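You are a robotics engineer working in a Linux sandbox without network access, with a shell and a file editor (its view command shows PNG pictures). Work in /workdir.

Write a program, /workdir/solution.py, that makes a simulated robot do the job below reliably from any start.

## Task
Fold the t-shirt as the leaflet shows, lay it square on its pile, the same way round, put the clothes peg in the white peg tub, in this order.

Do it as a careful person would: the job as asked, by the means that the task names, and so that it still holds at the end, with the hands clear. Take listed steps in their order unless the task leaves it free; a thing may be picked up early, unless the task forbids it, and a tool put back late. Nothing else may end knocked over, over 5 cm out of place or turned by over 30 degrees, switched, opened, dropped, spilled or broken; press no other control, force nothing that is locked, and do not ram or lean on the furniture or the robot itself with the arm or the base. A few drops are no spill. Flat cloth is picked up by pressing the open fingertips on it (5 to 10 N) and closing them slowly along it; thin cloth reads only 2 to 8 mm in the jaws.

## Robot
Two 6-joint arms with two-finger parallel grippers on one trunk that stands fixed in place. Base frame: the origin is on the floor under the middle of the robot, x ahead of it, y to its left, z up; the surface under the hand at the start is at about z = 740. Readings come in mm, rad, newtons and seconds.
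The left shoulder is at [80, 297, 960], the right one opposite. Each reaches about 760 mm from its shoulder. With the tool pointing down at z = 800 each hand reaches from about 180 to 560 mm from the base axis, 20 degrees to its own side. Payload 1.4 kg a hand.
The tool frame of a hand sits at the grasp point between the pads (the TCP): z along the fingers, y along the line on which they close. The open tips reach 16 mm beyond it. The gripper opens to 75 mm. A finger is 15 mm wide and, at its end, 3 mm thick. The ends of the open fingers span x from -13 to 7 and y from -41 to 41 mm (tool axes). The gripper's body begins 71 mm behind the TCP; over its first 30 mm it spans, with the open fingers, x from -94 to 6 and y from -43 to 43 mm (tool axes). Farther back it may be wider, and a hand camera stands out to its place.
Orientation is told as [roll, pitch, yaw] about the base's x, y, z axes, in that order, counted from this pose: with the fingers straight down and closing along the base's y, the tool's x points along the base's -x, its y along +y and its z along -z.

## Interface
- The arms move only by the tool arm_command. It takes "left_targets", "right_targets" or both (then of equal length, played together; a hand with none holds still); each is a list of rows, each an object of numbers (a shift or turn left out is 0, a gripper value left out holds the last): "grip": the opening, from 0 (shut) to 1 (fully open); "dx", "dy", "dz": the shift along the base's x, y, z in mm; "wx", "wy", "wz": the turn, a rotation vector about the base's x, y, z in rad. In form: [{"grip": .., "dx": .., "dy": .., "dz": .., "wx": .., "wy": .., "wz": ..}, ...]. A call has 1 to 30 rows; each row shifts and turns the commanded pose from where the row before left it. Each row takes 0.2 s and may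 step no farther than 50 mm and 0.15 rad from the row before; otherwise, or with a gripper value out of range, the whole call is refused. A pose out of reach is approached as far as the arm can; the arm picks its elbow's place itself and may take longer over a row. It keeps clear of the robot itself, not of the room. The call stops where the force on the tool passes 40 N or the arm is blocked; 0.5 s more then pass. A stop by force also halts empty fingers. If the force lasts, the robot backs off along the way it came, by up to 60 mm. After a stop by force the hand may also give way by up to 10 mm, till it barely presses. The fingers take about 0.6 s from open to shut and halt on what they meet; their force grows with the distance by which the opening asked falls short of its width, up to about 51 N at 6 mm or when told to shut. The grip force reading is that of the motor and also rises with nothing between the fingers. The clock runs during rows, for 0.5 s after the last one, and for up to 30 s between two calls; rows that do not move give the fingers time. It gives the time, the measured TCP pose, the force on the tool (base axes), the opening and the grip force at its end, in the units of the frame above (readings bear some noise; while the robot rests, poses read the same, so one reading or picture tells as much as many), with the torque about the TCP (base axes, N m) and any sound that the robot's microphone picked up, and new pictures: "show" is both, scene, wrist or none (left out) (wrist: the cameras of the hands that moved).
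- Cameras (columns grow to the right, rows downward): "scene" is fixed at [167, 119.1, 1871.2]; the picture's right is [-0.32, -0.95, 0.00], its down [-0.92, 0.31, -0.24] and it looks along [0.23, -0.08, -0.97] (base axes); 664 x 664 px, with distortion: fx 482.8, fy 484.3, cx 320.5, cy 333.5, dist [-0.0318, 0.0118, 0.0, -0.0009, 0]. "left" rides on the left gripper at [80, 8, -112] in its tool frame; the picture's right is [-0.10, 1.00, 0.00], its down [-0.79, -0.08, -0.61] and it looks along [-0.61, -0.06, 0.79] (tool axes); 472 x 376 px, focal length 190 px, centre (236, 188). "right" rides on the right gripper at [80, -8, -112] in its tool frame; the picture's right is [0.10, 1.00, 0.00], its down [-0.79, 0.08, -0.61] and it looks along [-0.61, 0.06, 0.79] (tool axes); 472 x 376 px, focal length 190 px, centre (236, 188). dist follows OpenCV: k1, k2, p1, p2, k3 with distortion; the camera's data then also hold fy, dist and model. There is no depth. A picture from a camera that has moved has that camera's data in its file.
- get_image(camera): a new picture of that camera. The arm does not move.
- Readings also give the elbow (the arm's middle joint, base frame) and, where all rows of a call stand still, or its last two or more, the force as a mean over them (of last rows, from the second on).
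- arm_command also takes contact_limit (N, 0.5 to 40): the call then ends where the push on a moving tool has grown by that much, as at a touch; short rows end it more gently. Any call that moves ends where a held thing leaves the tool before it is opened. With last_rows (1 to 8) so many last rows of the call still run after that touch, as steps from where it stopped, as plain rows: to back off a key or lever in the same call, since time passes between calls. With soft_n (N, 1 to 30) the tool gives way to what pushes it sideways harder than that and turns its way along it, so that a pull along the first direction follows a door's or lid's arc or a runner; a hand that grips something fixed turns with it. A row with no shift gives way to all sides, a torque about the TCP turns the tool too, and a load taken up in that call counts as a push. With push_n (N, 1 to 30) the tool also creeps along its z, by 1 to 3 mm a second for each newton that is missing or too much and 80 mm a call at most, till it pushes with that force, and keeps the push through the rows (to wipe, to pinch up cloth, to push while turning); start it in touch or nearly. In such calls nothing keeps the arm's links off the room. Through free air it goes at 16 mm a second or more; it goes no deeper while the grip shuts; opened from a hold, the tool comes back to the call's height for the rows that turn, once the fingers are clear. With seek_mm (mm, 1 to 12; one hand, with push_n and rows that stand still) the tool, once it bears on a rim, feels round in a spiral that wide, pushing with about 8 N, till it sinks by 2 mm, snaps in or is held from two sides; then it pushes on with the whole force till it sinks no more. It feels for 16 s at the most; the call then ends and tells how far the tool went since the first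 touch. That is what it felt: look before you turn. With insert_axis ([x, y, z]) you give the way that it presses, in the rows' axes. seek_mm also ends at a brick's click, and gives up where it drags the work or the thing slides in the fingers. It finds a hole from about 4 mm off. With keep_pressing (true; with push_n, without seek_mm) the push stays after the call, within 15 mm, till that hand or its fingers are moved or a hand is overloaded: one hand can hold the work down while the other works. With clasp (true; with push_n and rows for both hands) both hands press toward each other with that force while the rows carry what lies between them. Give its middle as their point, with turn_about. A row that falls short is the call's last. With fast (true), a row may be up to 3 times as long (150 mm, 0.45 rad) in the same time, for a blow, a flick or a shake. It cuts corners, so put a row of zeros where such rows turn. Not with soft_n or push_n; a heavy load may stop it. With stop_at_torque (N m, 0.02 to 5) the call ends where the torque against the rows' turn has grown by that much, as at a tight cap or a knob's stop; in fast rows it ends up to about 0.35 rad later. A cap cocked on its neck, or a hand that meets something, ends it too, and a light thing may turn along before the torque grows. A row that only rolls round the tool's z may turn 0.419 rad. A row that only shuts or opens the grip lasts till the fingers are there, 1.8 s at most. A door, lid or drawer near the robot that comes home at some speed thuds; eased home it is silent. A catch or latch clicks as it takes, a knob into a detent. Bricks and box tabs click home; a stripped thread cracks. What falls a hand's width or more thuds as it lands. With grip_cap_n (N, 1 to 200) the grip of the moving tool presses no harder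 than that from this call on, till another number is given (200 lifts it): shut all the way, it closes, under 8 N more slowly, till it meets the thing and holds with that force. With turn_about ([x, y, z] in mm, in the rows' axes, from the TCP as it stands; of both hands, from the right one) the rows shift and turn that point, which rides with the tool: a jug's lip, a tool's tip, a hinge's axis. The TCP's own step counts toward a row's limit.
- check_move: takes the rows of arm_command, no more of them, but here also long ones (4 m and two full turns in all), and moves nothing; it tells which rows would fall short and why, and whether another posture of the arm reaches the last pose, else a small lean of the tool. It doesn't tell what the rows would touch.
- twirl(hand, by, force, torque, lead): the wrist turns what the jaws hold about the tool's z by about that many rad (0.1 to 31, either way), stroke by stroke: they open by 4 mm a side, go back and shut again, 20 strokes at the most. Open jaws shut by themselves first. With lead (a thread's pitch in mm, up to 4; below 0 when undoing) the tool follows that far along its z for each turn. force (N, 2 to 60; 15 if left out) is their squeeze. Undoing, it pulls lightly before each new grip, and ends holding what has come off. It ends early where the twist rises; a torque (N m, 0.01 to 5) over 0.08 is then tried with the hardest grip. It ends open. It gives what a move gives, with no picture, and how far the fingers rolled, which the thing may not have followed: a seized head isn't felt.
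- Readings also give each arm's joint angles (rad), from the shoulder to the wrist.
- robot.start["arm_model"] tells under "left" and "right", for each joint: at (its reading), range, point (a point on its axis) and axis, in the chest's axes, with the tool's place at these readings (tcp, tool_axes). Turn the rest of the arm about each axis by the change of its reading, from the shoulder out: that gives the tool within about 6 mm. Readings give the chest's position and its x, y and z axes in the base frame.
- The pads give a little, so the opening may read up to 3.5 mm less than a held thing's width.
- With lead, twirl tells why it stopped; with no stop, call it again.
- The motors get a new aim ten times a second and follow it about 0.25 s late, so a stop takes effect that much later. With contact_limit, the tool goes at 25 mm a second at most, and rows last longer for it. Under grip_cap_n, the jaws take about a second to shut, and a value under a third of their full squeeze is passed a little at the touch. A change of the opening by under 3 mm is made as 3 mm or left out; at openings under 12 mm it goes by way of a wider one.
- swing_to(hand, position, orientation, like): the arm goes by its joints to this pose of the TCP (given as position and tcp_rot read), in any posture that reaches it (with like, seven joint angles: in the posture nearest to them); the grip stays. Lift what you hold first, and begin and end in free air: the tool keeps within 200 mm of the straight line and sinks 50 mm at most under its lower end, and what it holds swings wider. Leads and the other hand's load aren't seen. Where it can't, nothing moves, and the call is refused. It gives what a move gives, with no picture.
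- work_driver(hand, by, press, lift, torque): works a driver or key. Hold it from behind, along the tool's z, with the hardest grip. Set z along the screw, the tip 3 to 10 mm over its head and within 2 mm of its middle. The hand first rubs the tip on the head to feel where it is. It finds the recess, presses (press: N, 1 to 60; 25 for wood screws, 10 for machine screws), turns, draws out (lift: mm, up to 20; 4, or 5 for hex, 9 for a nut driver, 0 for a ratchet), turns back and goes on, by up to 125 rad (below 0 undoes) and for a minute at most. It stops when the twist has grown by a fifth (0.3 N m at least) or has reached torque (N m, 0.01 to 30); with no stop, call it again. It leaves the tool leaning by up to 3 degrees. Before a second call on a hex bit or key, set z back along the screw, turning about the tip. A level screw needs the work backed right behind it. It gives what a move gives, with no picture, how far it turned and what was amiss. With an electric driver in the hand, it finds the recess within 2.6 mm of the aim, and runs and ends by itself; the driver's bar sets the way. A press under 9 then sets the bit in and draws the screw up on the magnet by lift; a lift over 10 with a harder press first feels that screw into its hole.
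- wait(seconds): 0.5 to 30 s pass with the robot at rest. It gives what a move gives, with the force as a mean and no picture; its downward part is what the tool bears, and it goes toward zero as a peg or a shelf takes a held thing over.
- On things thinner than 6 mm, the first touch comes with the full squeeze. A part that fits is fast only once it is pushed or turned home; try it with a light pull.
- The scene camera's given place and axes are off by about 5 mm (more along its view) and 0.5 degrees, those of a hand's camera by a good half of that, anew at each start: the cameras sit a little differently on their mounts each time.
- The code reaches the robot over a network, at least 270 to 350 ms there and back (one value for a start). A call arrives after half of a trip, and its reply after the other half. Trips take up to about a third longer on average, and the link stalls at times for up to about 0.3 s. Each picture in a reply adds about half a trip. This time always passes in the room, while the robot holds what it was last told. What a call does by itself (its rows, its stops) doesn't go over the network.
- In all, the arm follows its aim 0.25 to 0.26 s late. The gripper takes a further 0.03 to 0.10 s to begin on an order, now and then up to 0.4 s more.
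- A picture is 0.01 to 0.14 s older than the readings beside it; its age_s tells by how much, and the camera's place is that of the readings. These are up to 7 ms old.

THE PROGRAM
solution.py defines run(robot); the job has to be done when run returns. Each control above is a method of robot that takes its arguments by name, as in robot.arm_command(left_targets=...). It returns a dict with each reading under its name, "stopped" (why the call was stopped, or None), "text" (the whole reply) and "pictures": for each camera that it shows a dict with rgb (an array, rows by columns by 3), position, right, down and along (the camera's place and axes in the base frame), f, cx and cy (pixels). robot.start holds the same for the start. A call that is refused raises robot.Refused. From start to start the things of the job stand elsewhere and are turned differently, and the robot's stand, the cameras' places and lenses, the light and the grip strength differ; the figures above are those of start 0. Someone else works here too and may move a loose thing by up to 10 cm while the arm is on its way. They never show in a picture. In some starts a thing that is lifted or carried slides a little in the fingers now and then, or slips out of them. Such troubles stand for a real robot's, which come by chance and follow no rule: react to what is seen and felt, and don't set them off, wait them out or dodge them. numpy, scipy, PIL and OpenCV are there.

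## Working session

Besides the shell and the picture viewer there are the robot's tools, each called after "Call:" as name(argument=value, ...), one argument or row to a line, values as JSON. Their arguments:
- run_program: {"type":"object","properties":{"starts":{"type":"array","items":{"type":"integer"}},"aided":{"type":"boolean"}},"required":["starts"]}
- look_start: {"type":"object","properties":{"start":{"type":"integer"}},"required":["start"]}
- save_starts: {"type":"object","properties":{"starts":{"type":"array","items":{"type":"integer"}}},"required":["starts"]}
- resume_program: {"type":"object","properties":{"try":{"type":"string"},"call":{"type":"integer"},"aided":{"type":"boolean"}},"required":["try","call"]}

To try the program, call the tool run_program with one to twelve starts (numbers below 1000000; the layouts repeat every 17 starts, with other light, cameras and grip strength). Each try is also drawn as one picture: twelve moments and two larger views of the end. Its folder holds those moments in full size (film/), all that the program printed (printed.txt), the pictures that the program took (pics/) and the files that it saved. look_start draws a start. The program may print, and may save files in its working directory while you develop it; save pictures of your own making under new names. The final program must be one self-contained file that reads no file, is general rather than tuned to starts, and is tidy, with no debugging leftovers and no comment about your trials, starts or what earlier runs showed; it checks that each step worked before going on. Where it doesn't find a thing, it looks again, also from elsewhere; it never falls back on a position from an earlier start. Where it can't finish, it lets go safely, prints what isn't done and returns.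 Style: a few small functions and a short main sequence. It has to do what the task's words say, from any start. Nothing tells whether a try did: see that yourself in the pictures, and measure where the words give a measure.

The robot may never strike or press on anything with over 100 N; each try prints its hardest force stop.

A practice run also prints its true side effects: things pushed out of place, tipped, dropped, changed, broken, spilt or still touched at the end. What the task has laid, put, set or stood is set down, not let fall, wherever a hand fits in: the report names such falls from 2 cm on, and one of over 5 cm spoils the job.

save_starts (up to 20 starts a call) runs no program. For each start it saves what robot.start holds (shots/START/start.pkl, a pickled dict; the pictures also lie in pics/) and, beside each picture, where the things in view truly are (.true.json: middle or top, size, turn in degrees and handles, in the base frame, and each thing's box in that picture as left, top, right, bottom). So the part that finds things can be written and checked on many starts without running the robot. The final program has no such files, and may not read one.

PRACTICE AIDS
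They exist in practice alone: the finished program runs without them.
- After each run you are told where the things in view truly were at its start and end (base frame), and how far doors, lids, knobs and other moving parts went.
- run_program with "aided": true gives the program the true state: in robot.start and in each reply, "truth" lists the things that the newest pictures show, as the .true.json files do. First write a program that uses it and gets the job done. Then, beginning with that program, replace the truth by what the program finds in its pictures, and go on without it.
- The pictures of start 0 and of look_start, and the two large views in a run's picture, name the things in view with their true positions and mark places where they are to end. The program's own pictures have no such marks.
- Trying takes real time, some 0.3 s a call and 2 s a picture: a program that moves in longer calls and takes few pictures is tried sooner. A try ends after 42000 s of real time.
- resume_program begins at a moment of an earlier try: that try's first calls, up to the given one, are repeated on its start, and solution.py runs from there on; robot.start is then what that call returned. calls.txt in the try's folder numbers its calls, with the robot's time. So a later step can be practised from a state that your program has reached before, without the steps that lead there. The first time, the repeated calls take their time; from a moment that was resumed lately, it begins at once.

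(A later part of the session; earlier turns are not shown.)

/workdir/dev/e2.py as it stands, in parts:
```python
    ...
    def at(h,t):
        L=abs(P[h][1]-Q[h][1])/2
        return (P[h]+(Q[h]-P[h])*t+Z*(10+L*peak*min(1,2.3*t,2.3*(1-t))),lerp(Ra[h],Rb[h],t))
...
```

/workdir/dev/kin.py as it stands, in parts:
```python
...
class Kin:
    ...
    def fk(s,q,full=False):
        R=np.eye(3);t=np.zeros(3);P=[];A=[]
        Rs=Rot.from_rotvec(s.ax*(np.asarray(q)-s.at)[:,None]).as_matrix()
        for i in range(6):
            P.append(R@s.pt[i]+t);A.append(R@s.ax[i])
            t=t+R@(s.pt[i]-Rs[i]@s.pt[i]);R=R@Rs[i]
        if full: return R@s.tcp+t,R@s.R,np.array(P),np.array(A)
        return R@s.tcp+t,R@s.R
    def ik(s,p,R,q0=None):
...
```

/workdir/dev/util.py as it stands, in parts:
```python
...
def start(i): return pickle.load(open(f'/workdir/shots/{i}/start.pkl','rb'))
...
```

```bash
cd /workdir; cat dev/lib0.py; cat dev/e2.py; cat dev/dry.py; cat dev/fit0.py
```

```text
import numpy as np, cv2, time, pickle
from scipy.spatial.transform import Rotation as Rot
np.set_printoptions(precision=1,suppress=True,linewidth=160)
R0=np.diag([-1.,1,-1])
H=('left','right')
def ori(yaw=0,tilt=0,roll=0):
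    return Rot.from_euler('ZYX',[yaw,-tilt,roll],degrees=True).as_matrix()@R0
class Bot:
    def __init__(s,robot):
        s.hist=[]; s.r=robot; s.last=robot.start; s.t0=time.time()
        s.cmd={h:s.pose(h) for h in H}
        s.grip={h:1.0 for h in H}
    def pose(s,h):
        return np.array(s.last[h+'_position']),Rot.from_euler('xyz',s.last[h+'_tcp_rot']).as_matrix()@R0
    def tip(s,h):
        p,R=s.pose(h); return p+16*R[:,2]
    def log(s,tag,hands=H):
        for h in hands:
            p,R=s.pose(h)
            print(f"{tag:6s} #{len(s.hist)} t={s.last['t']:.1f} T={time.time()%100000:.0f} {h[0]} tip",s.tip(h),'err',p-s.cmd[h][0],np.degrees(Rot.from_matrix(R@s.cmd[h][1].T).as_rotvec()),'F',s.last[h+'_contact_force'],'w',s.last[h+'_gripper_width'],s.last[h+'_gripper_force'],s.last['stopped'] or '')
    def path(s,tag,step=40,turn=.12,show=None,**kw):
        ways={h:kw.pop(h) for h in H if h in kw}
        rows={h:[] for h in ways}
        for k in range(len(next(iter(ways.values())))):
            seg={}
            for h,w in ways.items():
                tip,R,*g=w[k]; p0,Rp=s.cmd[h]
                R=Rp if R is None else R
                p=p0 if tip is None else np.array(tip,float)-16*R[:,2]
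                seg[h]=(p-p0,Rot.from_matrix(R@Rp.T).as_rotvec(),g[0] if g else s.grip[h]); s.cmd[h]=(p,R)
            n=max(1,*[int(np.ceil(max(np.linalg.norm(d)/step,np.linalg.norm(w)/turn))) for d,w,_ in seg.values()])
            for h,(d,w,g) in seg.items():
                for i in range(n):
                    rows[h].append(dict(zip(('dx','dy','dz','wx','wy','wz','grip'),map(float,[*d/n,*w/n,s.grip[h]+(g-s.grip[h])*(i+1)/n]))))
                s.grip[h]=g
        N=len(next(iter(rows.values())))
        for i in range(0,N,30):
            a=dict(kw)
            if show and i+30>=N: a['show']=show
            s.last=s.r.arm_command(**{h+'_targets':rows[h][i:i+30] for h in rows},**a)
            s.hist.append(dict(tag=tag,rows={h:rows[h][i:i+30] for h in rows},cmd=dict(s.cmd) if i+30>=N else None,rep={k:v for k,v in s.last.items() if k!='pictures'}))
            pickle.dump(s.hist,open('hist.pkl','wb'))
            if s.last['stopped']: break
        s.log(tag,ways)
        if s.last['stopped']:
            print(s.last['text'].split('t:')[0])
            for h in ways: s.cmd[h]=s.pose(h)
        return s.last
    def close(s,tag,hands,to=0.,n=12,**kw):
        return s.path(tag,**{h:[(None,None,s.grip[h]+(to-s.grip[h])*(i+1)/n) for i in range(n)]+[(None,None)]*2 for h in hands},**kw)
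    def park(s,show='scene'):
        s.path('up',**{h:[(s.tip(h)*[1,1,0]+[0,0,max(900,s.tip(h)[2])],None)] for h in H})
        return s.path('park',left=[([200,520,1000],ori(45))],right=[([200,-520,1000],ori(-45))],show=show)
BASE={'left':np.array([60,300.]),'right':np.array([60,-300.])}
def reach_pose(h,p,yaw=None,least=10):
    d=p[:2]-BASE[h]; r=np.linalg.norm(d); az=np.degrees(np.arctan2(d[1],d[0]))
    tilt=np.clip(np.interp(r,[470,520,570,615,655,690],[0,12,24,33,42,50]),least,50)
    yaw=az if yaw is None else yaw
    return ori(yaw,tilt)
def lerp(Ra,Rb,t): return Rot.from_rotvec(Rot.from_matrix(Rb@Ra.T).as_rotvec()*t).as_matrix()@Ra
def side(b,s,x0,cy,w0,faryaw,fuv,depth=25,peak=.8):
    far,near=('left','right') if s>0 else ('right','left')
    P={far:np.array([x0+fuv[0],cy+s*fuv[1],742.]),near:np.array([x0+40,cy+s*170,742.])}
    Q={h:np.array([p[0],2*(cy+s*103)-p[1],750.]) for h,p in P.items()}
    Ra={far:reach_pose(far,P[far],s*faryaw,15),near:reach_pose(near,P[near],s*92,12)}
    Rb={far:reach_pose(far,Q[far]),near:ori(s*92,30)}
    g=w0/75
    Z=np.array([0,0,1.])
    b.path('over',step=50,turn=.15,**{h:[(P[h]+Z*120+[30*(h==near),0,0],Ra[h],g),(P[h]+Z*70,Ra[h]),(P[h]+Z*20,Ra[h])] for h in H},show='both')
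    e={h:(P[h]-b.tip(h))*[1,1,0] for h in H}
    b.path('press',step=12,**{h:[(P[h]+e[h]-Z*depth,Ra[h]),(None,None)] for h in H},show='wrist')
    b.close('close',H,n=6,show='both')
    def at(h,t):
        L=abs(P[h][1]-Q[h][1])/2
        return (P[h]+(Q[h]-P[h])*t+Z*(10+L*peak*min(1,2.3*t,2.3*(1-t))),lerp(Ra[h],Rb[h],t))
    b.path('lift',step=30,**{h:[(P[h]+Z*15,Ra[h])]+[at(h,t) for t in np.linspace(.1,.5,5)] for h in H},show='both')
    b.path('lay',step=30,**{h:[at(h,t) for t in np.linspace(.6,1,5)] for h in H},show='both')
    e={h:(Q[h]-b.tip(h))*[1,1,0] for h in H}
    b.path('open',step=15,**{h:[(Q[h]+e[h]-Z*5,Rb[h]),(None,None),(None,None,.3),(None,None,.5),(None,None),(Q[h]+e[h]+[0,-s*15,25],None),(Q[h]+e[h]+[0,-s*15,90],None)] for h in H},show='both')
    b.path('look',step=50,turn=.15,left=[([330,200,980],ori(-20),1)],right=[([330,-200,980],ori(20),1)],show='wrist')
    b.path('park',step=50,turn=.15,left=[([250,450,1000],ori(20))],right=[([250,-450,1000],ori(-20))],show='scene')
def run(robot):
    b=Bot(robot)
    sh=[t for t in robot.start['truth'] if 'club' in t['name']][0]
    cy=sh['neck'][1]; x0=sh['own_corners'][0][0]
    cx=int(robot.start['pictures']['scene']['position'][0])
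    w0,fy,fuv={201:(36,30,(358,250)),175:(50,30,(354,244)),167:(26,30,(360,254)),105:(36,-30,(358,250))}[cx]
    kw=dict(step=50,turn=.15,show='wrist')
    b.path('cal',left=[([400,cy+150,950],ori(-10,10),1)],right=[([400,cy-150,950],ori(10,10),1)],**kw)
    b.path('cal',left=[([330,cy+180,900],ori(-60,15))],right=[([330,cy-180,900],ori(60,15))],**kw)
    b.path('cal',left=[([540,cy+130,880],ori(-10,30))],right=[([540,cy-130,880],ori(10,30))],**kw)
    b.path('cal',left=[([450,cy+220,950],ori(20,10))],right=[([450,cy-220,950],ori(-20,10))],**kw)
    side(b,1,x0,cy,w0,fy,fuv)
    side(b,-1,x0,cy,w0,fy,fuv)
"kinematic dry run: checks reach of every row"
import sys,importlib.util
sys.path.insert(0,'/workdir/dev')
from kin import *
class Fake:
    class Refused(Exception):pass
    def __init__(s,i):
        s.start=start(i); s.start['truth']=list(truth(i).values()); s.k={h:Kin(s.start['arm_model'][h]) for h in('left','right')}
        s.q={h:s.k[h].at.copy() for h in s.k}; s.c={h:s.k[h].fk(s.q[h]) for h in s.k}; s.t=0; s.g={h:1 for h in s.k}
    def arm_command(s,**a):
        n=0
        for h in s.k:
            worst=0
            for r in a.get(h+'_targets',[]):
                d=np.array([r.get(k,0) for k in('dx','dy','dz')]);w=np.array([r.get(k,0) for k in('wx','wy','wz')])
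                m=3 if a.get('fast') else 1
                assert np.linalg.norm(d)<=50.01*m and np.linalg.norm(w)<=.1501*m,(d,w)
                s.g[h]=r.get('grip',s.g[h]); assert 0<=s.g[h]<=1
                s.c[h]=(s.c[h][0]+d,Rot.from_rotvec(w).as_matrix()@s.c[h][1])
                s.q[h],e=s.k[h].ik(*s.c[h],s.q[h]);worst=max(worst,e)
            n=max(n,len(a.get(h+'_targets',[])))
            if worst>2: print('   !!!',h,'short by',round(worst),s.q[h])
        assert 1<=n<=30
        s.t+=.2*n+.9
        o=dict(t=s.t,stopped=None,text='',pictures=s.start['pictures'],truth=s.start['truth'])
        for h in s.k:
            p,R=s.k[h].fk(s.q[h])
            o.update({h+'_position':p.tolist(),h+'_tcp_rot':Rot.from_matrix(R@R0).as_euler('xyz').tolist(),h+'_contact_force':[0,0,0],h+'_gripper_width':max(3,75*s.g[h]),h+'_gripper_force':0,h+'_joint angles':np.insert(s.q[h],2,0).tolist()})
        return o
if __name__=='__main__':
    import os;os.chdir('/tmp')
    sp=importlib.util.spec_from_file_location('s','/workdir/solution.py');m=importlib.util.module_from_spec(sp);sp.loader.exec_module(m)
    for i in sys.argv[1:]: print('== start',i);f=Fake(int(i));m.run(f);print('== time',f.t)
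from kin import *
from scipy.spatial import cKDTree
HALF=np.array([(0,0),(0,182),(293,183),(277,219),(376,281),(386,271),(444,174),(454,153),(482,79),(489,66),(499,57),(490,45),(484,29),(481,0)],float)
POLY=np.r_[HALF,HALF[-2::-1]*[1,-1]]
def dens(P,d=1.):
    pts=[];nrm=[]
    for a,b in zip(P[:-1],P[1:]):
        n=max(1,int(np.linalg.norm(b-a)/d));t=(np.arange(n)+.5)/n
        pts.append(a+t[:,None]*(b-a));e=(b-a)/np.linalg.norm(b-a);nrm.append(np.tile([-e[1],e[0]],(n,1)))
    return np.vstack(pts),np.vstack(nrm)
TP,TN=dens(POLY);TREE=cKDTree(TP)
def edges(p):
    im=cv2.GaussianBlur(p['rgb'].astype('f4'),(0,0),.7)
    r,g,b=im[...,0],im[...,1],im[...,2]
    blue=(b>1.25*r+8); tab=(r>1.2*b)&(g>1.05*b)&(r>90)&(g>.68*r)
    k=np.ones((5,5),'u1')
    # zero crossing half way between the two colours
    d=r-b; hi=cv2.dilate(d,k);lo=cv2.erode(d,k);m=d-(hi+lo)/2
    ok=(cv2.dilate(blue.astype('u1'),k)>0)&(cv2.dilate(tab.astype('u1'),k)>0)
    ok[:3]=ok[-3:]=False;ok[:,:3]=ok[:,-3:]=False
    out=[]
    y,x=np.nonzero((m[:,:-1]*m[:,1:]<0)&ok[:,:-1]);out.append(np.c_[x+m[y,x]/(m[y,x]-m[y,x+1]),y])
    y,x=np.nonzero((m[:-1]*m[1:]<0)&ok[:-1]);out.append(np.c_[x,y+m[y,x]/(m[y,x]-m[y+1,x])])
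    return np.vstack(out)
def fitcam(p,org,sp=15,sr=.1,z=742):
    uv=edges(p);D=ray(p,uv);o=np.array(p['position'])
    def g(x,D):
        d=Rot.from_rotvec(x[3:]).apply(D);oo=o+x[:3];t=(z-oo[2])/d[:,2]
        return (oo+d*t[:,None])[:,:2]-org,t
    G,t=g(np.zeros(6),D);keep=(t>0)&(TREE.query(G)[0]<75);D=D[keep]
    x=np.zeros(6)
    for it,sc in enumerate([25,20,15,10,7,5,3,2,2,1.5,1.5,1.5]):
        G,t=g(x,D);dist,i=TREE.query(G);w=1/(1+(dist/sc)**2)**2;sw=np.sqrt(w)*p['f']/t/max(1,sc)
        f=lambda x:np.r_[sw*((g(x,D)[0]-TP[i])*TN[i]).sum(1)*.5,x[:3]/sp,x[3:]/sr]
        r=least_squares(f,x,max_nfev=4);x=r.x
    G,t=g(x,D);dist=TREE.query(G)[0];inl=dist<3
    return x,inl.sum(),np.sqrt((dist[inl]**2).mean()),np.sqrt(np.diag(np.linalg.inv(r.jac.T@r.jac)))
if __name__=='__main__':
  for i in range(17):
    d=start(i);t=truth(i)['blue club t-shirt'];org=np.array([t['own_corners'][0][0],t['neck'][1]])
    for c in ('left','right','scene'):
        p=d['pictures'][c];x,n,e,sd=fitcam(p,org,*( (15,.1) if c!='scene' else (6,.01)))
        s=''
        if c!='scene':
            tcp=np.array(d[c+'_position']);s=p['position']+x[:3]+Rot.from_rotvec(x[3:]).apply(tcp-p['position'])-tcp
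        print(i,c[0],x[:3],np.degrees(x[3:]),n,round(e,1),'sd',sd[:3],'tcp err',s)
```

```bash
cd /workdir; cat dev/fit3.py; cat dev/fit5.py; cat dev/sheet.py; cat dev/fit2.py
```

```text
from fit0 import *
import sys
C=pickle.load(open('cal.pkl','rb'))
def gtorque(k,q):
    p,R,P,A=k.fk(q,True)
    masses=[(1,(P[1]+P[2])/2,1.2),(2,(P[2]+P[3])/2,1.),(3,(P[3]+P[4])/2,.45),(4,P[5],.4),(5,(P[5]+p)/2,.7)]
    return np.array([sum(A[j]@np.cross((c-P[j])/1000,[0,0,-9.8*m]) for i,c,m in masses if i>=j) for j in range(6)])
for r in (2,0):
  for c in ('left','right'):
    k=Kin(start(r)['arm_model'][c]);obs=[]
    for o in C:
        if (o['r'],o['c'])!=(r,c): continue
        p=loadpic(o['f']);D=ray(p,edges(p));x=o['x'];oo=p['position']+x[:3];d=Rot.from_rotvec(x[3:]).apply(D);t=(742-oo[2])/d[:,2]
        G=(oo+d*t[:,None])[:,:2]-o['org'];dist,i=TREE.query(G);ok=(dist<3)&(t>0)
        n=int(o['f'].split('/')[-1][:3])
        if r==2 and c=='right' and n in(14,17,18,19):continue
        sel=np.nonzero(ok)[0][::5]
        p0,R0_,P,A=k.fk(o['q'],True)
        F=np.array(o['rep'][c+'_contact_force']);T=np.array(o['rep'][c+'_ft_torque'])
        tf=np.array([A[j]@(np.cross((p0-P[j])/1000,F)+T) for j in range(6)])
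        obs.append(dict(D=D[sel],o=p['position'],X=TP[i[sel]]+o['org'],N=TN[i[sel]],w=p['f']/t[sel],P=P,A=A,p0=p0,R=R0_,g=gtorque(k,o['q']),tf=tf,x=x,n=n))
    def pose(th,o):
        dq=th[:6]+th[12:18]*o['g']+th[18:24]*o['tf']
        w=o['A'].T@dq+o['R']@th[9:12]
        v=(np.cross(o['A'],o['o']-o['P']).T@dq)+o['R']@th[6:9]+th[24:27]
        return v,w
    def res(th,sp=0):
        out=[]
        for o in obs:
            v,w=pose(th,o);oo=o['o']+v;d=Rot.from_rotvec(w).apply(o['D']);G=(oo+d*((742-oo[2])/d[:,2])[:,None])[:,:2]
            out.append(((G-o['X'])*o['N']).sum(1)*o['w'])
        return out if sp else np.concatenate(out)
    e=1e-6
    for name,sd in dict(jo=[.05]*6+[3]*3+[.005]*3+[e]*15,base=[.05]*6+[3]*3+[.005]*3+[e]*12+[20]*3,both=[.05]*6+[20]*3+[.005]*3+[e]*12+[20]*3).items():
        sd=np.array(sd);s=least_squares(lambda z:np.r_[res(z*sd)*.7,z],np.zeros(27),loss='soft_l1');th=s.x*sd
        print(r,c[0],name,np.degrees(th[:6]),th[6:9],th[24:],' '.join(f"{o['n']}:{np.sqrt((x**2).mean()):.1f}" for o,x in zip(obs,res(th,1))))
from fit0 import *
def corrected(p,org,*a):
    x,n,e,sd=fitcam(p,org,*a);q=dict(p);R=Rot.from_rotvec(x[3:])
    q['position']=p['position']+x[:3]
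    for k in('right','down','along'):q[k]=R.apply(p[k])
    return q
if __name__=='__main__':
  for i in range(17):
    d=start(i);t=truth(i)['blue club t-shirt'];org=np.array([t['own_corners'][0][0],t['neck'][1]])
    for c in ('scene','left','right'):
        p=corrected(d['pictures'][c],org,*((6,.01) if c=='scene' else ()))
        im=ortho(p,742,x=(100,260),y=(org[1]-150,org[1]+260),s=2,grid=False).astype(float)
        dark=(im.max(2)<85)&(np.ptp(im,axis=2)<22)&(im.max(2)>5)
        col=[260-np.nonzero(np.convolve(dark[:,j],np.ones(24),'valid')>=24)[0][0]/2 for j in range(im.shape[1]) if (np.convolve(dark[:,j],np.ones(24),'valid')>=24).any()]
        if len(col)<300: continue
        xg=np.median(col);o=p['position']
        print(i,c[0],'cam',o[[0,2]],'ground x',xg,'x at z=810,866,900:',np.array([xg+(o[0]-xg)*(z-742)/(o[2]-742) for z in(810,866,900)]))
import sys,glob,cv2,numpy as np
from util import *
# usage: sheet.py rundir cam [first last] ; cam: left/right/wrist/scene/ortho
d=glob.glob(f'/workdir/runs/{sys.argv[1]}*')[0]; cam=sys.argv[2]
sel=[int(x) for x in sys.argv[3].split(',')] if len(sys.argv)>3 and sys.argv[3]!='all' else None
cols=int(sys.argv[4]) if len(sys.argv)>4 else 4
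s=float(sys.argv[5]) if len(sys.argv)>5 else None
fs=sorted(f for c in {'wrist':['left','right'],'ortho':['scene']}.get(cam,[cam]) for f in glob.glob(f'{d}/pics/*_{c}.png'))
ims=[]
for f in fs:
    n=f.split('/')[-1]
    if sel and not (int(n[:3]) in sel or (len(sel)==2 and sel[1]<0 and sel[0]<=int(n[:3])<=-sel[1])): continue
    im=ortho(loadpic(f),745,x=(130,740),y=(-400,580),s=s or .5,grid=True) if cam=='ortho' else cv2.resize(cv2.imread(f),None,fx=s or 1,fy=s or 1,interpolation=cv2.INTER_AREA if (s or 1)<1 else cv2.INTER_CUBIC)
    im=np.clip((im/255.)**.8*270,0,255).astype('u1')
    cv2.putText(im,n[:5],(30,30),0,.7,(0,0,255),2); ims.append(im)
while len(ims)%cols: ims.append(ims[0]*0)
cv2.imwrite('/workdir/v/a.png',np.vstack([np.hstack(ims[i:i+cols]) for i in range(0,len(ims),cols)]))
from fit0 import *
import sys
C=pickle.load(open('cal.pkl','rb'))
def gtorque(k,q):
    p,R,P,A=k.fk(q,True)
    masses=[(1,(P[1]+P[2])/2,1.2),(2,(P[2]+P[3])/2,1.),(3,(P[3]+P[4])/2,.45),(4,P[5],.4),(5,(P[5]+p)/2,.7)]
    return np.array([sum(A[j]@np.cross((c-P[j])/1000,[0,0,-9.8*m]) for i,c,m in masses if i>=j) for j in range(6)])
for r in (1,2,0,4):
  for c in ('left','right'):
    k=Kin(start(r)['arm_model'][c]);obs=[]
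    for o in C:
        if (o['r'],o['c'])!=(r,c): continue
        p=loadpic(o['f']);D=ray(p,edges(p));x=o['x'];oo=p['position']+x[:3];d=Rot.from_rotvec(x[3:]).apply(D);t=(742-oo[2])/d[:,2]
        G=(oo+d*t[:,None])[:,:2]-o['org'];dist,i=TREE.query(G);ok=(dist<3)&(t>0)
        n=int(o['f'].split('/')[-1][:3])
        if r==2 and c=='right' and n in(14,17,18,19):continue
        sel=np.nonzero(ok)[0][::5]
        p0,R0_,P,A=k.fk(o['q'],True)
        F=np.array(o['rep'][c+'_contact_force']);T=np.array(o['rep'][c+'_ft_torque'])
        tf=np.array([A[j]@(np.cross((p0-P[j])/1000,F)+T) for j in range(6)])
        obs.append(dict(D=D[sel],o=p['position'],X=TP[i[sel]]+o['org'],N=TN[i[sel]],w=p['f']/t[sel],P=P,A=A,p0=p0,R=R0_,g=gtorque(k,o['q']),tf=tf,x=x))
    def pose(th,o):
        dq=th[:6]+th[12:18]*o['g']+th[18:24]*o['tf']
        w=o['A'].T@dq+o['R']@th[9:12]
        v=(np.cross(o['A'],o['o']-o['P']).T@dq)+o['R']@th[6:9]
        return v,w
    def res(th):
        out=[]
        for o in obs:
            v,w=pose(th,o);oo=o['o']+v;d=Rot.from_rotvec(w).apply(o['D']);G=(oo+d*((742-oo[2])/d[:,2])[:,None])[:,:2]
            out.append(((G-o['X'])*o['N']).sum(1)*o['w'])
        return np.concatenate(out)
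    e=1e-6
    for name,sd in dict(tool=[e]*6+[15]*3+[.1]*3+[e]*12,jo=[.05]*6+[3]*3+[.005]*3+[e]*12,jo_tool=[.05]*6+[15]*3+[.05]*3+[e]*12,grav=[.05]*6+[3]*3+[.005]*3+[.01]*6+[e]*6,all=[.05]*6+[3]*3+[.005]*3+[.01]*6+[.02]*6).items():
        sd=np.array(sd);s=least_squares(lambda z:np.r_[res(z*sd)*.7,z],np.zeros(24));th=s.x*sd
        if name in('tool','jo_tool'): print(r,c[0],name,round(res(th).std(),2),end=' | ');continue
        print(name,round(res(th).std(),2),end=' | ')
        if name=='jo': jo=f'{np.degrees(th[:6])} {th[6:9]}'
    print('\n     jo',jo,'all',np.degrees(th[:6]),th[6:9],'g',np.degrees(th[13:16]).round(2).tolist(),'f',np.degrees(th[18:24]))
```

View /workdir/start0/pics/000_scene.png

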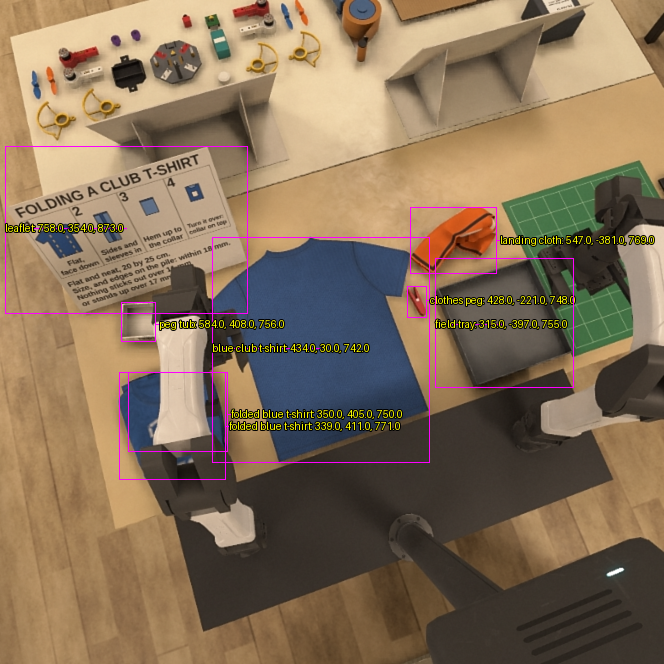

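View /workdir/runs/004_start0/film.png

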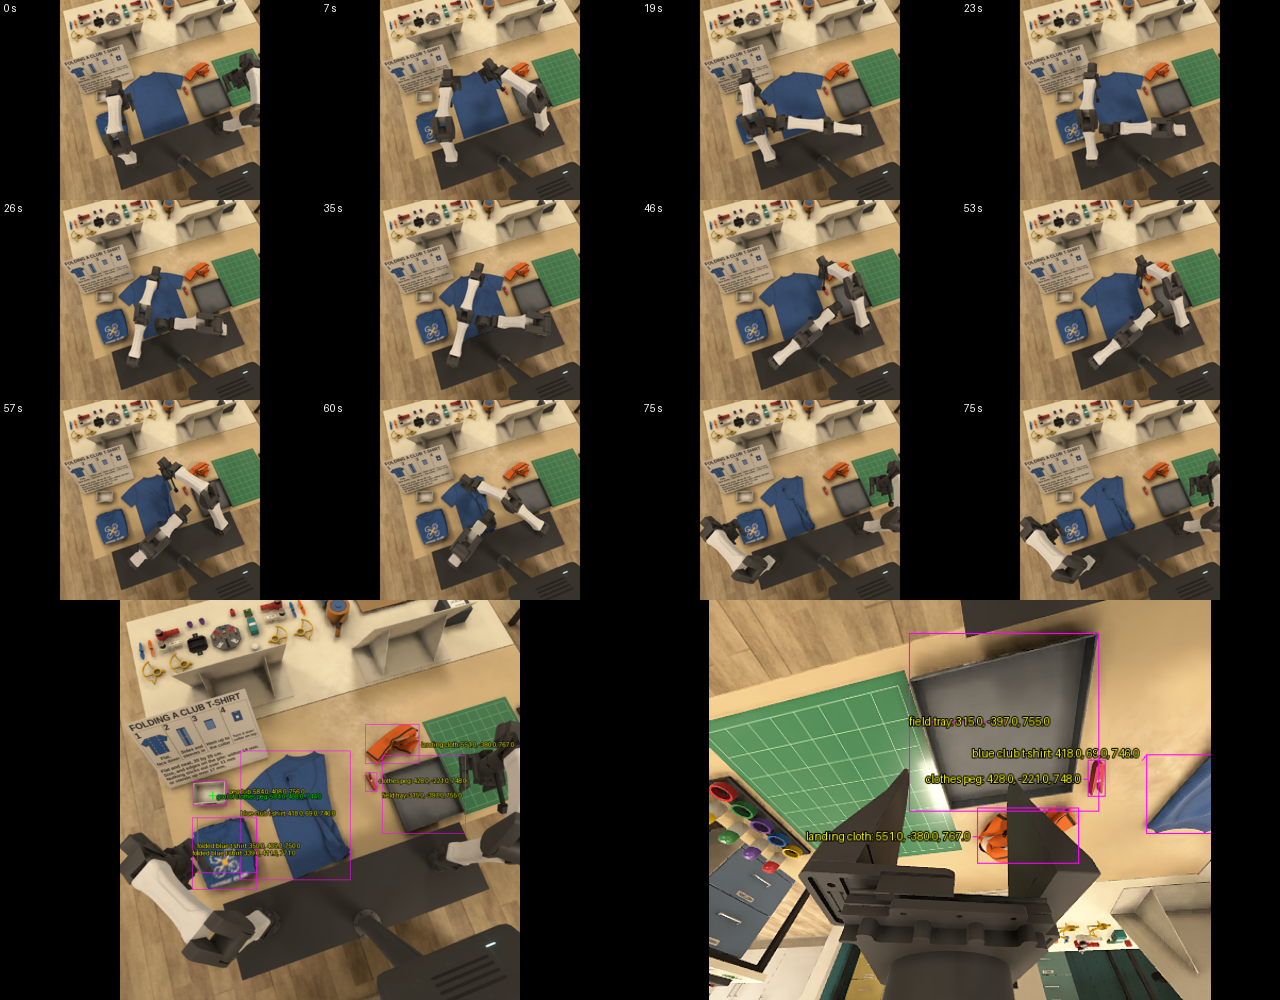

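```bash
cd /workdir/dev; cat > fric.py <<'E'
from kin import *
np.set_printoptions(precision=2,suppress=True,linewidth=170)
rows=[]
for r in (0,1,2,4):
    Hs=pickle.load(open(f'../runs/004_start{r}/hist.pkl','rb'))
    for c in ('left','right'):
        k=Kin(start(r)['arm_model'][c]);qp=k.at.copy()
        for i,h in enumerate(Hs):
            rep=h['rep'];q=np.array(rep[c+'_joint angles'])[J]
            if rep['stopped'] or 'reach' in rep['text'][:300] : break
            if h['cmd'] is None: continue
            qc,e=k.ik(*h['cmd'][c],q)
            p,R,P,A=k.fk(q,True);F=np.array(rep[c+'_contact_force']);T=np.array(rep[c+'_ft_torque'])
            tf=np.array([A[j]@(np.cross((p-P[j])/1000,F)+T) for j in range(6)])
            rows.append((r,c,h['tag'],qc-q,tf,q-qp,q));qp=q
            if r in(0,2) and h['tag'] in('cal','over','press','close'): print(r,c[0],h['tag'],'lag',np.degrees(qc-q),'tau',tf,'mv',np.degrees(rows[-1][5]).round())
E_=np.array([r[3] for r in rows]);T=np.array([r[4] for r in rows])
for j in range(6):
    a=np.polyfit(E_[:,j],T[:,j],1);print(j,a,np.std(T[:,j]-np.polyval(a,E_[:,j])))
print(start(0)['arm_model']['left'])
E
python3 fric.py; grep -o '^[a-z]* *#[0-9]* t=[0-9.]* T=[0-9]* l' ../runs/004_start0/printed.txt | tr '\n' ';'
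```

```text
0 l cal lag [ 0.46  0.99 -1.14 -1.04  0.48 -0.28] tau [-0.34  0.85  2.77  2.17  0.18 -0.07] mv [10.  1. -5. -4.  0.  0.]
0 l cal lag [-0.6  -1.01  0.96 -1.58 -1.09 -1.8 ] tau [ 0.54 -0.4  -1.89 -1.3  -0.27 -0.03] mv [ -0. -17.  31. -16. -10. -49.]
0 l cal lag [ 0.09  1.44 -1.58 -0.49  1.59  2.17] tau [-0.4   1.2   3.08  2.29  0.06 -0.14] mv [ -1.  30. -32. -18.  11.  43.]
0 l cal lag [-0.28 -1.6  -1.53  2.05  0.83  1.1 ] tau [-0.09  1.29  1.01  0.11  0.04 -0.13] mv [-10.  -3. -10.  35.   2.  21.]
0 l over lag [ -0.29   9.51   9.56 -20.17   1.16   1.27] tau [-0.14  1.6   3.79  3.11 -0.02 -0.38] mv [ -4.  13.  -7. -10.   3.   5.]
0 r cal lag [ 0.16  1.61 -2.02 -0.35  1.3   1.43] tau [ 0.18  1.    2.63  2.02  0.   -0.22] mv [ 54.  17. -13. -13.   1.  41.]
0 r cal lag [ 0.18 -1.22  1.31 -1.65 -1.06 -2.22] tau [-0.64 -0.41 -2.03 -1.42  0.4  -0.11] mv [  1. -17.  33. -19.  -8. -44.]
0 r cal lag [-0.55  1.4  -1.56 -0.59  1.17  2.19] tau [ 0.47  1.72  3.27  2.36 -0.18 -0.14] mv [ -4.  30. -35. -13.  12.  38.]
0 r cal lag [-0.49 -1.29 -1.6   1.79 -0.68  1.23] tau [ 0.73  1.2   0.87  0.02 -0.19 -0.06] mv [-9. -5. -7. 33.  1. 23.]
0 r over lag [  5.88   0.16  24.42 -23.1   -0.53  -2.49] tau [-0.7   0.94  1.59  1.89  0.31  0.09] mv [ 52.  35. -47.   6. -10. -49.]
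2 l cal lag [ 0.46  1.08 -1.11 -0.89  0.85 -0.83] tau [-0.53  1.01  2.73  2.07  0.19 -0.07] mv [ 4.  2. -7. -3.  1. -4.]
2 l cal lag [ 0.39 -1.17  0.93 -1.49 -1.15 -2.67] tau [-0.09 -0.48 -1.95 -1.29  0.09 -0.05] mv [  1. -17.  34. -19.  -9. -46.]
2 l cal lag [-0.58  0.99 -0.71 -1.01  1.41  2.23] tau [ 0.27  1.23  3.02  2.31 -0.16 -0.14] mv [ -3.  31. -36. -13.  12.  39.]
2 l cal lag [-0.23 -2.27 -1.05  2.67 -0.59  1.78] tau [-0.12  1.49  0.99 -0.02  0.11 -0.08] mv [-10.  -5.  -7.  32.   1.  22.]
2 l over lag [ -0.61   8.17  10.08 -19.16   0.88   0.91] tau [ 0.21  1.26  3.03  2.57 -0.1  -0.34] mv [ -3.  11.  -4. -10.   3.   6.]
2 l press lag [ -1.34  15.24   7.71 -23.6    0.71  -0.04] tau [ 0.03  1.21  2.67  2.19 -0.07 -0.36] mv [-0.  0.  0. -0.  0.  0.]
2 l close lag [ -1.28  15.12   7.94 -23.54   0.71  -0.21] tau [ 0.33  0.55  2.25  2.13 -0.19 -0.3 ] mv [-0.  0. -0. -0.  0.  0.]
2 l over lag [ 13.03  29.46 -48.29  20.47  -7.33 -16.58] tau [-0.41  0.47  1.83  1.38  0.28  0.04] mv [109.   7.  21. -36.  -6.  -1.]
2 l press lag [ 10.66  31.21 -51.15   7.38  -7.03 -16.25] tau [-1.27  1.91  3.71  2.83  0.28 -0.36] mv [ 11.  23. -35.  12.   1.   8.]
2 l close lag [ 10.55  30.87 -50.47   6.92  -7.37 -16.48] tau [-1.53  0.9   2.43  2.13  0.38 -0.3 ] mv [ 0.  0. -1.  0.  0.  0.]
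2 r cal lag [ 0.2   1.05 -1.43 -0.31  1.53  1.96] tau [ 0.28  1.2   2.78  1.91 -0.08 -0.14] mv [52. -5.  4. -6. -0. 39.]
2 r cal lag [-0.79 -1.4   0.77 -1.39 -1.11 -2.98] tau [ 0.23 -0.45 -1.89 -1.28 -0.13 -0.04] mv [  0. -16.  32. -16.  -9. -45.]
2 r cal lag [-0.05  1.57 -2.03 -0.44  1.69  2.84] tau [ 0.41  0.99  2.64  1.99 -0.18 -0.07] mv [ -2.  30. -32. -17.  11.  41.]
2 r cal lag [ 0.06 -1.64 -1.    2.35  0.36  1.87] tau [ 0.22  1.5   1.18  0.13 -0.11 -0.02] mv [-10.  -3. -11.  34.   2.  21.]
2 r over lag [  4.01   5.21  15.33 -18.93   0.02   0.83] tau [ 0.14  1.66  3.25  2.69 -0.03  0.27] mv [ 59.  19. -17.  -7.  -9. -47.]
2 r press lag [  7.98   8.1   20.18 -28.39   0.92   5.81] tau [-0.77 -1.03 -1.24 -0.75  0.35 -0.1 ] mv [ 0.  0.  1.  1. -0. -1.]
2 r close lag [  7.8    8.1   19.55 -27.7    0.86   5.81] tau [-0.13 -0.72 -0.46 -0.06  0.09 -0.03] mv [ 0.  0.  1. -1.  0.  0.]
2 r over lag [-13.14 -21.12  59.09 -37.53   2.28   4.59] tau [-0.39  1.24  1.81  2.1   0.1  -0.32] mv [ 24.  66. -79.  -1.  10.  30.]
2 r press lag [-18.92  -1.88  21.17 -24.24  -1.01  -2.39] tau [ 0.28 -0.96 -3.4  -2.85 -0.07  0.27] mv [-11. -21.  53. -29.  -1. -10.]
2 r close lag [-18.92  -1.37  20.37 -23.44  -0.89  -2.1 ] tau [ 0.29 -0.8  -2.86 -2.39 -0.1   0.24] mv [ 0. -1.  1. -1. -0. -0.]
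0 [-0.06 -0.04] 0.4105940248724299
1 [-0.22  0.31] 1.231919382561921
2 [-0.86  0.76] 2.1015347591702853
3 [0.66 0.66] 1.6499490451383707
4 [0. 0.] 0.16268002341012588
5 [-0.01 -0.03] 0.1501693807112755
{'at': [0.16005, 0.30892, 0.0, 1.58092, 1.24442, 1.58703, 0.15568], 'range': [[-2.58309, 3.01942], [-1.53589, 2.05949], [0.0, 0.0], [0.03491, 3.05433], [-1.53589, 1.53589], [0.03491, 3.10669], [-2.05949, 2.05949]], 'point': [[60.0, 300.0, -40.9], [79.7, 296.8, 0.0], [79.7, 296.8, 0.0], [159.0, 284.0, 251.5], [407.2, 243.9, 231.6], [446.8, 237.5, 157.9], [408.1, 244.4, 122.3]], 'axis': [[0.0, 0.0, -1.0], [0.1594, 0.9872, 0.0], [0.0, 0.0, 0.0], [0.1594, 0.9872, 0.0], [0.1594, 0.9872, 0.0], [0.9872, -0.1594, 0.0073], [-0.0098, -0.0149, 0.9998]], 'slides': [False, False, False, False, False, False, False], 'tcp': [365.4, 246.5, -9.1], 'tool_axes': [[-0.9999, 0.0044, -0.0097], [0.0043, 0.9999, 0.0149], [0.0098, 0.0149, -0.9998]]}
cal    #1 t=2.1 T=49176 l;cal    #2 t=4.7 T=49183 l;cal    #3 t=7.4 T=49191 l;cal    #4 t=9.7 T=49199 l;over   #5 t=13.8 T=49210 l;press  #6 t=15.5 T=49214 l;close  #7 t=18.6 T=49222 l;lift   #8 t=23.0 T=49245 l;lay    #9 t=26.5 T=49262 l;open   #10 t=35.3 T=49499 l;look   #11 t=38.7 T=49509 l;park   #12 t=41.1 T=49517 l;over   #13 t=45.6 T=49548 l;press  #14 t=48.1 T=49687 l;close  #15 t=52.6 T=49957 l;lift   #16 t=56.5 T=50127 l;lay    #17 t=60.0 T=50275 l;open   #18 t=69.3 T=50620 l;look   #19 t=72.6 T=50630 l;park   #20 t=75.0 T=50637 l;
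```

```bash
cd /workdir/dev; cat > t.py <<'E'
from kin import *
seen=0
for r in (0,1,2,4):
    Hs=pickle.load(open(f'../runs/004_start{r}/hist.pkl','rb'))
    for i,h in enumerate(Hs):
        rep=h['rep'];t=rep['text'].split('\nt:')[0]
        ks=[k for k in rep if not k.startswith(('left_','right_'))]
        if len(t)>40 and seen<14: seen+=1;print(r,i,h['tag'],len(h['rows']['left']),repr(t[:520]),[ (k,rep[k]) for k in ks if k not in('text','truth','t','chest position','chest axes')])
print(repr(Hs[0]['rep']['text'][:1500]))
print([t for t in Hs[-1]['rep']['truth'] if 'club' in t['name']])
print({k:v for k,v in start(0)['pictures']['left'].items() if k!='rgb'})
E
python3 t.py
```

```text
0 0 cal 7 't: 2.1\nleft_position: [388.6, 184.9, 966.8]\nleft_tcp_rot: [-0.005, -0.152, -0.163]\nleft_contact_force: [-7.7, 3.6, -2.4]\nleft_ft_torque: [0.05, 0.11, 0.04]\nleft_gripper_width: 74.9\nleft_gripper_force: 0.0\nleft_joint angles: [0.326, 0.319, 0.0, 1.491, 1.18, 1.59, 0.162]\nleft_elbow: [157.0, 267.1, 1211.0]\nright_position: [387.3, -123.5, 966.8]\nright_tcp_rot: [0.014, -0.154, 0.199]\nright_contact_force: [-7.0, -3.6, -2.7]\nright_ft_torque: [-0.06, 0.09, 0.12]\nright_gripper_width: 74.9\nright_gripper_force: 0.1\nright_join' [('stopped', None), ("left joints allow a turn about the tool's z of", [2.269, -1.92]), ("right joints allow a turn about the tool's z of", [1.745, -2.443])]
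0 1 cal 6 't: 4.7\nleft_position: [325.0, 214.0, 915.1]\nleft_tcp_rot: [-0.012, -0.229, -1.021]\nleft_contact_force: [4.7, -3.8, 0.9]\nleft_ft_torque: [0.1, 0.06, 0.06]\nleft_gripper_width: 74.9\nleft_gripper_force: 0.1\nleft_joint angles: [0.321, 0.028, 0.0, 2.04, 0.906, 1.415, -0.688]\nleft_elbow: [86.0, 291.0, 1224.1]\nright_position: [327.3, -157.0, 915.0]\nright_tcp_rot: [0.007, -0.229, 1.002]\nright_contact_force: [6.4, 1.4, 0.9]\nright_ft_torque: [-0.13, 0.08, -0.1]\nright_gripper_width: 74.9\nright_gripper_force: 0.1\nright_joint an' [('stopped', None), ("left joints allow a turn about the tool's z of", [1.222, -2.967]), ("right joints allow a turn about the tool's z of", [2.793, -1.571])]
0 2 cal 7 't: 7.4\nleft_position: [523.3, 161.5, 895.6]\nleft_tcp_rot: [-0.005, -0.51, -0.218]\nleft_contact_force: [-8.4, 3.6, -1.1]\nleft_ft_torque: [-0.04, 0.12, -0.11]\nleft_gripper_width: 74.9\nleft_gripper_force: 0.2\nleft_joint angles: [0.295, 0.555, 0.0, 1.485, 0.592, 1.604, 0.068]\nleft_elbow: [212.0, 253.8, 1184.0]\nright_position: [521.7, -98.8, 895.6]\nright_tcp_rot: [-0.005, -0.506, 0.23]\nright_contact_force: [-8.5, -2.9, -2.1]\nright_ft_torque: [-0.05, 0.12, 0.1]\nright_gripper_width: 74.9\nright_gripper_force: 0.0\nright_joi' [('stopped', None), ("left joints allow a turn about the tool's z of", [2.094, -1.92]), ("right joints allow a turn about the tool's z of", [1.745, -2.269])]
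0 3 cal 5 't: 9.7\nleft_position: [449.1, 245.7, 948.8]\nleft_tcp_rot: [-0.003, -0.152, 0.325]\nleft_contact_force: [-0.7, 0.6, -3.6]\nleft_ft_torque: [-0.07, -0.05, -0.11]\nleft_gripper_width: 74.9\nleft_gripper_force: 0.0\nleft_joint angles: [0.119, 0.501, 0.0, 1.304, 1.199, 1.634, 0.438]\nleft_elbow: [206.1, 283.0, 1192.0]\nright_position: [447.6, -188.5, 950.5]\nright_tcp_rot: [-0.024, -0.166, -0.318]\nright_contact_force: [-1.0, 1.3, -3.4]\nright_ft_torque: [-0.03, -0.12, 0.11]\nright_gripper_width: 74.9\nright_gripper_force: 0.2\nrigh' [('stopped', None), ("left joints allow a turn about the tool's z of", [2.618, -1.571]), ("right joints allow a turn about the tool's z of", [1.396, -2.793])]
0 4 over 17 't: 13.8\nleft_position: [516.9, 278.3, 889.5]\nleft_tcp_rot: [-0.002, -0.236, 0.496]\nleft_contact_force: [-12.3, 1.1, -1.5]\nleft_ft_torque: [-0.09, 0.08, -0.09]\nleft_gripper_width: 25.8\nleft_gripper_force: 0.1\nleft_joint angles: [0.044, 0.721, 0.0, 1.187, 1.03, 1.689, 0.525]\nleft_elbow: [253.8, 291.9, 1158.1]\nleft hand out of reach, approached as far as the arm can: row 14 (row 14: the arm would meet the other arm; short by 9.0 mm and 0.017 rad)\nright_position: [264.6, 179.1, 885.8]\nright_tcp_rot: [-0.007, -0.244, 1.' [('stopped', None), ('left hand out of reach, approached as far as the arm can', 'row 14 (row 14: the arm would meet the other arm; short by 9.0 mm and 0.017 rad)'), ('right hand out of reach, approached as far as the arm can', 'row 14 (row 14: the arm would meet the other arm; short by 26.0 mm and 0.105 rad)'), ("left joints allow a turn about the tool's z of", [0.0, -1.396]), ("right joints allow a turn about the tool's z of", [2.443, 0.0]), ('the right forearm leant on something, up to 11 N', '')]
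0 5 press 7 't: 15.5\nleft_position: [517.5, 278.4, 890.6]\nleft_tcp_rot: [-0.004, -0.237, 0.496]\nleft_contact_force: [0.7, -1.0, 0.4]\nleft_ft_torque: [-0.02, 0.03, -0.01]\nleft_gripper_width: 25.8\nleft_gripper_force: 0.0\nleft_joint angles: [0.042, 0.721, 0.0, 1.182, 1.031, 1.688, 0.525]\nleft_elbow: [253.8, 291.9, 1158.1]\nright_position: [261.4, 171.3, 884.7]\nright_tcp_rot: [0.004, -0.209, 1.464]\nright_contact_force: [1.5, 2.6, 1.9]\nright_ft_torque: [-0.01, 0.03, -0.01]\nright_gripper_width: 25.8\nright_gripper_force: 0.1\nright_join' [('stopped', 'stopped in row 2 (left hand): the arm was blocked (forearm on the other arm); the commanded pose is now the measured one'), ("left joints allow a turn about the tool's z of", [0.349, -1.571]), ("right joints allow a turn about the tool's z of", [2.443, -0.349]), ('stops so far', 1), ('stopped in row 2 (left hand)', 'the arm was blocked (forearm on the other arm); the commanded pose is now the measured one')]
0 6 close 8 't: 18.6\nleft_position: [517.4, 278.2, 890.6]\nleft_tcp_rot: [-0.004, -0.237, 0.496]\nleft_contact_force: [2.5, -0.4, 0.9]\nleft_mean force: [1.15, -0.01, 0.53]\nleft_ft_torque: [-0.02, 0.0, -0.01]\nleft_gripper_width: 0.0\nleft_gripper_force: 39.5\nleft_joint angles: [0.042, 0.721, 0.0, 1.182, 1.031, 1.688, 0.525]\nleft_elbow: [253.8, 291.9, 1158.1]\nright_position: [261.3, 171.2, 884.6]\nright_tcp_rot: [0.004, -0.208, 1.463]\nright_contact_force: [0.3, 0.8, 0.2]\nright_mean force: [0.85, 1.54, 0.46]\nright_ft_torque: [-0.03, -' [('stopped', None), ("left joints allow a turn about the tool's z of", [0.349, -1.571]), ("right joints allow a turn about the tool's z of", [2.443, -0.349]), ('stops so far', 1)]
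0 7 lift 15 't: 23.0\nleft_position: [528.3, 138.6, 880.1]\nleft_tcp_rot: [-0.01, -0.331, -0.005]\nleft_contact_force: [-4.2, 2.1, -3.1]\nleft_ft_torque: [0.06, -0.1, 0.11]\nleft_gripper_width: 0.0\nleft_gripper_force: 38.9\nleft_joint angles: [0.337, 0.798, 0.0, 1.103, 0.923, 1.667, 0.314]\nleft_elbow: [256.8, 230.8, 1145.0]\nright_position: [208.1, 123.3, 813.3]\nright_tcp_rot: [0.014, -0.328, 1.588]\nright_contact_force: [1.5, 8.5, -2.4]\nright_ft_torque: [-0.11, -0.03, -0.13]\nright_gripper_width: 0.0\nright_gripper_force: 39.3\nright_joi' [('stopped', None), ("left joints allow a turn about the tool's z of", [2.443, -1.745]), ("right joints allow a turn about the tool's z of", [2.443, -1.047]), ('stops so far', 1)]
0 8 lay 10 't: 26.5\nleft_position: [524.1, -7.0, 779.2]\nleft_tcp_rot: [0.009, -0.402, -0.564]\nleft_contact_force: [-11.3, 6.8, 1.0]\nleft_ft_torque: [0.14, 0.03, 0.12]\nleft_gripper_width: 0.0\nleft_gripper_force: 39.5\nleft_joint angles: [0.588, 1.119, 0.0, 0.923, 0.698, 1.588, 0.021]\nleft_elbow: [274.0, 157.1, 1075.2]\nright_position: [207.7, 51.7, 764.6]\nright_tcp_rot: [0.021, -0.473, 1.588]\nright_contact_force: [0.9, 5.5, 0.6]\nright_ft_torque: [-0.11, 0.04, -0.12]\nright_gripper_width: 0.0\nright_gripper_force: 39.3\nright_joint a' [('stopped', None), ("left joints allow a turn about the tool's z of", [2.094, -2.094]), ("right joints allow a turn about the tool's z of", [0.524, -0.175]), ('stops so far', 1)]
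0 9 open 14 't: 35.3\nleft_position: [544.7, -38.4, 845.7]\nleft_tcp_rot: [0.007, -0.481, -0.593]\nleft_contact_force: [-9.9, 7.9, -0.4]\nleft_ft_torque: [-0.01, -0.1, -0.09]\nleft_gripper_width: 38.0\nleft_gripper_force: 0.1\nleft_joint angles: [0.613, 1.229, 0.0, 0.459, 0.972, 1.587, 0.017]\nleft_elbow: [279.9, 144.9, 1048.0]\nright_position: [216.4, 44.9, 804.8]\nright_tcp_rot: [0.005, -0.499, 1.595]\nright_contact_force: [-1.5, 0.5, -4.5]\nright_ft_torque: [0.05, -0.03, -0.11]\nright_gripper_width: 38.0\nright_gripper_force: 0.1\nright_jo' [('stopped', None), ('right hand out of reach, approached as far as the arm can', 'row 12 (row 12: the arm would meet the other arm; short by 10.0 mm and 0.0 rad)'), ("left joints allow a turn about the tool's z of", [0.0, -2.094]), ("right joints allow a turn about the tool's z of", [0.0, -0.524]), ('stops so far', 1)]
0 10 look 9 't: 38.7\nleft_position: [337.6, 195.8, 969.6]\nleft_tcp_rot: [0.009, -0.018, -0.344]\nleft_contact_force: [5.3, -3.8, 2.4]\nleft_ft_torque: [0.05, -0.1, 0.07]\nleft_gripper_width: 74.9\nleft_gripper_force: 0.1\nleft_joint angles: [0.361, 0.244, 0.0, 1.588, 1.292, 1.58, 0.016]\nleft_elbow: [137.7, 270.0, 1216.2]\nright_position: [332.5, -198.7, 959.4]\nright_tcp_rot: [0.01, -0.024, 0.372]\nright_contact_force: [-5.8, -2.7, -2.8]\nright_ft_torque: [0.05, -0.05, 0.09]\nright_gripper_width: 74.9\nright_gripper_force: 0.1\nright_joint' [('stopped', None), ("left joints allow a turn about the tool's z of", [2.094, -2.094]), ("right joints allow a turn about the tool's z of", [2.094, -2.094]), ('the left forearm leant on something, up to 4 N', ''), ('stops so far', 1)]
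0 11 park 6 't: 41.1\nleft_position: [247.0, 449.3, 988.4]\nleft_tcp_rot: [0.023, -0.01, 0.365]\nleft_contact_force: [-4.7, -3.0, -2.7]\nleft_ft_torque: [0.04, -0.08, 0.11]\nleft_gripper_width: 74.9\nleft_gripper_force: 0.0\nleft_joint angles: [-0.614, 0.021, 0.0, 1.77, 1.335, 1.59, -0.25]\nleft_elbow: [80.9, 315.0, 1223.9]\nright_position: [247.6, -448.5, 978.5]\nright_tcp_rot: [-0.012, -0.011, -0.37]\nright_contact_force: [-5.2, 2.6, -3.7]\nright_ft_torque: [-0.03, -0.08, -0.14]\nright_gripper_width: 74.9\nright_gripper_force: 0.1\nright_jo' [('stopped', None), ("left joints allow a turn about the tool's z of", [1.745, -2.443]), ("right joints allow a turn about the tool's z of", [2.443, -1.745]), ('stops so far', 1)]
0 12 over 17 't: 45.6\nleft_position: [217.8, -134.1, 765.8]\nleft_tcp_rot: [0.013, -0.195, -1.609]\nleft_contact_force: [0.6, -1.9, 0.4]\nleft_ft_torque: [0.17, -0.02, -0.01]\nleft_gripper_width: 26.2\nleft_gripper_force: 0.1\nleft_joint angles: [1.234, 0.922, 0.0, 1.339, 0.695, 1.511, -0.368]\nleft_elbow: [136.1, 83.0, 1120.0]\nright_position: [530.9, -222.5, 758.8]\nright_tcp_rot: [0.005, -0.255, -0.517]\nright_contact_force: [1.9, 0.0, 2.3]\nright_ft_torque: [0.05, 0.08, 0.08]\nright_gripper_width: 25.8\nright_gripper_force: 0.1\nright_joi' [('stopped', None), ("left joints allow a turn about the tool's z of", [0.0, -0.524]), ("right joints allow a turn about the tool's z of", [1.396, -2.793]), ('stops so far', 1)]
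0 13 press 5 't: 48.1\nleft_position: [218.2, -138.4, 762.4]\nleft_tcp_rot: [0.023, -0.208, -1.595]\nleft_contact_force: [-2.1, 10.1, 22.8]\nleft_ft_torque: [0.33, -0.08, -0.01]\nleft_gripper_width: 25.8\nleft_gripper_force: 0.0\nleft_joint angles: [1.239, 0.93, 0.0, 1.337, 0.672, 1.52, -0.349]\nleft_elbow: [136.1, 81.0, 1117.9]\nright_position: [543.4, -220.1, 754.2]\nright_tcp_rot: [0.039, -0.293, -0.526]\nright_contact_force: [-9.9, -2.7, 20.4]\nright_ft_torque: [0.17, 0.06, -0.03]\nright_gripper_width: 25.8\nright_gripper_force: 0.0\nright' [('stopped', None), ("left joints allow a turn about the tool's z of", [0.0, -0.349]), ("right joints allow a turn about the tool's z of", [1.396, -2.793]), ('stops so far', 1)]
"t: 1.5\nleft_position: [390.0, 132.6, 969.2]\nleft_tcp_rot: [-0.019, -0.159, -0.166]\nleft_contact_force: [-7.3, 3.6, -2.5]\nleft_ft_torque: [0.0, 0.1, -0.06]\nleft_gripper_width: 74.9\nleft_gripper_force: 0.0\nleft_joint angles: [0.449, 0.396, 0.0, 1.377, 1.211, 1.597, 0.279]\nleft_elbow: [170.1, 247.0, 1203.9]\nright_position: [386.3, -170.1, 967.0]\nright_tcp_rot: [0.012, -0.147, 0.134]\nright_contact_force: [-6.2, -3.2, -2.8]\nright_ft_torque: [0.08, 0.16, -0.06]\nright_gripper_width: 74.9\nright_gripper_force: 0.1\nright_joint angles: [0.36, 0.333, 0.0, 1.471, 1.192, 1.59, 0.223]\nright_elbow: [160.1, -262.1, 1209.0]\nleft joints allow a turn about the tool's z of: [2.443, -1.745]\nright joints allow a turn about the tool's z of: [1.92, -2.269]\nchest position: [-0.0, 0.1, 959.9]\nchest axes: [[1.0, 0.0, 0.0], [0.0, 1.0, 0.0001], [0.0, -0.0001, 1.0]]"
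[{'name': 'blue club t-shirt', 'centre': [435.0, -20.0, 742.0], 'corners': [[561.0, 255.0, 742.0], [174.0, 154.0, 742.0], [178.0, -198.0, 742.0], [561.0, -295.0, 742.0]], 'top_z': 752.0, 'own_corners': [[178.0, -198.0, 742.0], [174.0, 154.0, 742.0], [561.0, 255.0, 742.0], [561.0, -295.0, 742.0]], 'lies_open': 1.0, 'neck': [658.0, -20.0, 742.0]}]
{'position': array([ 284.4,  253.4, 1061.9]), 'right': array([0.1, 1. , 0. ]), 'down': array([ 0.8, -0.1,  0.6]), 'along': array([ 0.6, -0. , -0.8]), 'f': 189.9, 'cx': 236.0, 'cy': 188.0, 'age_s': 0.025}
```

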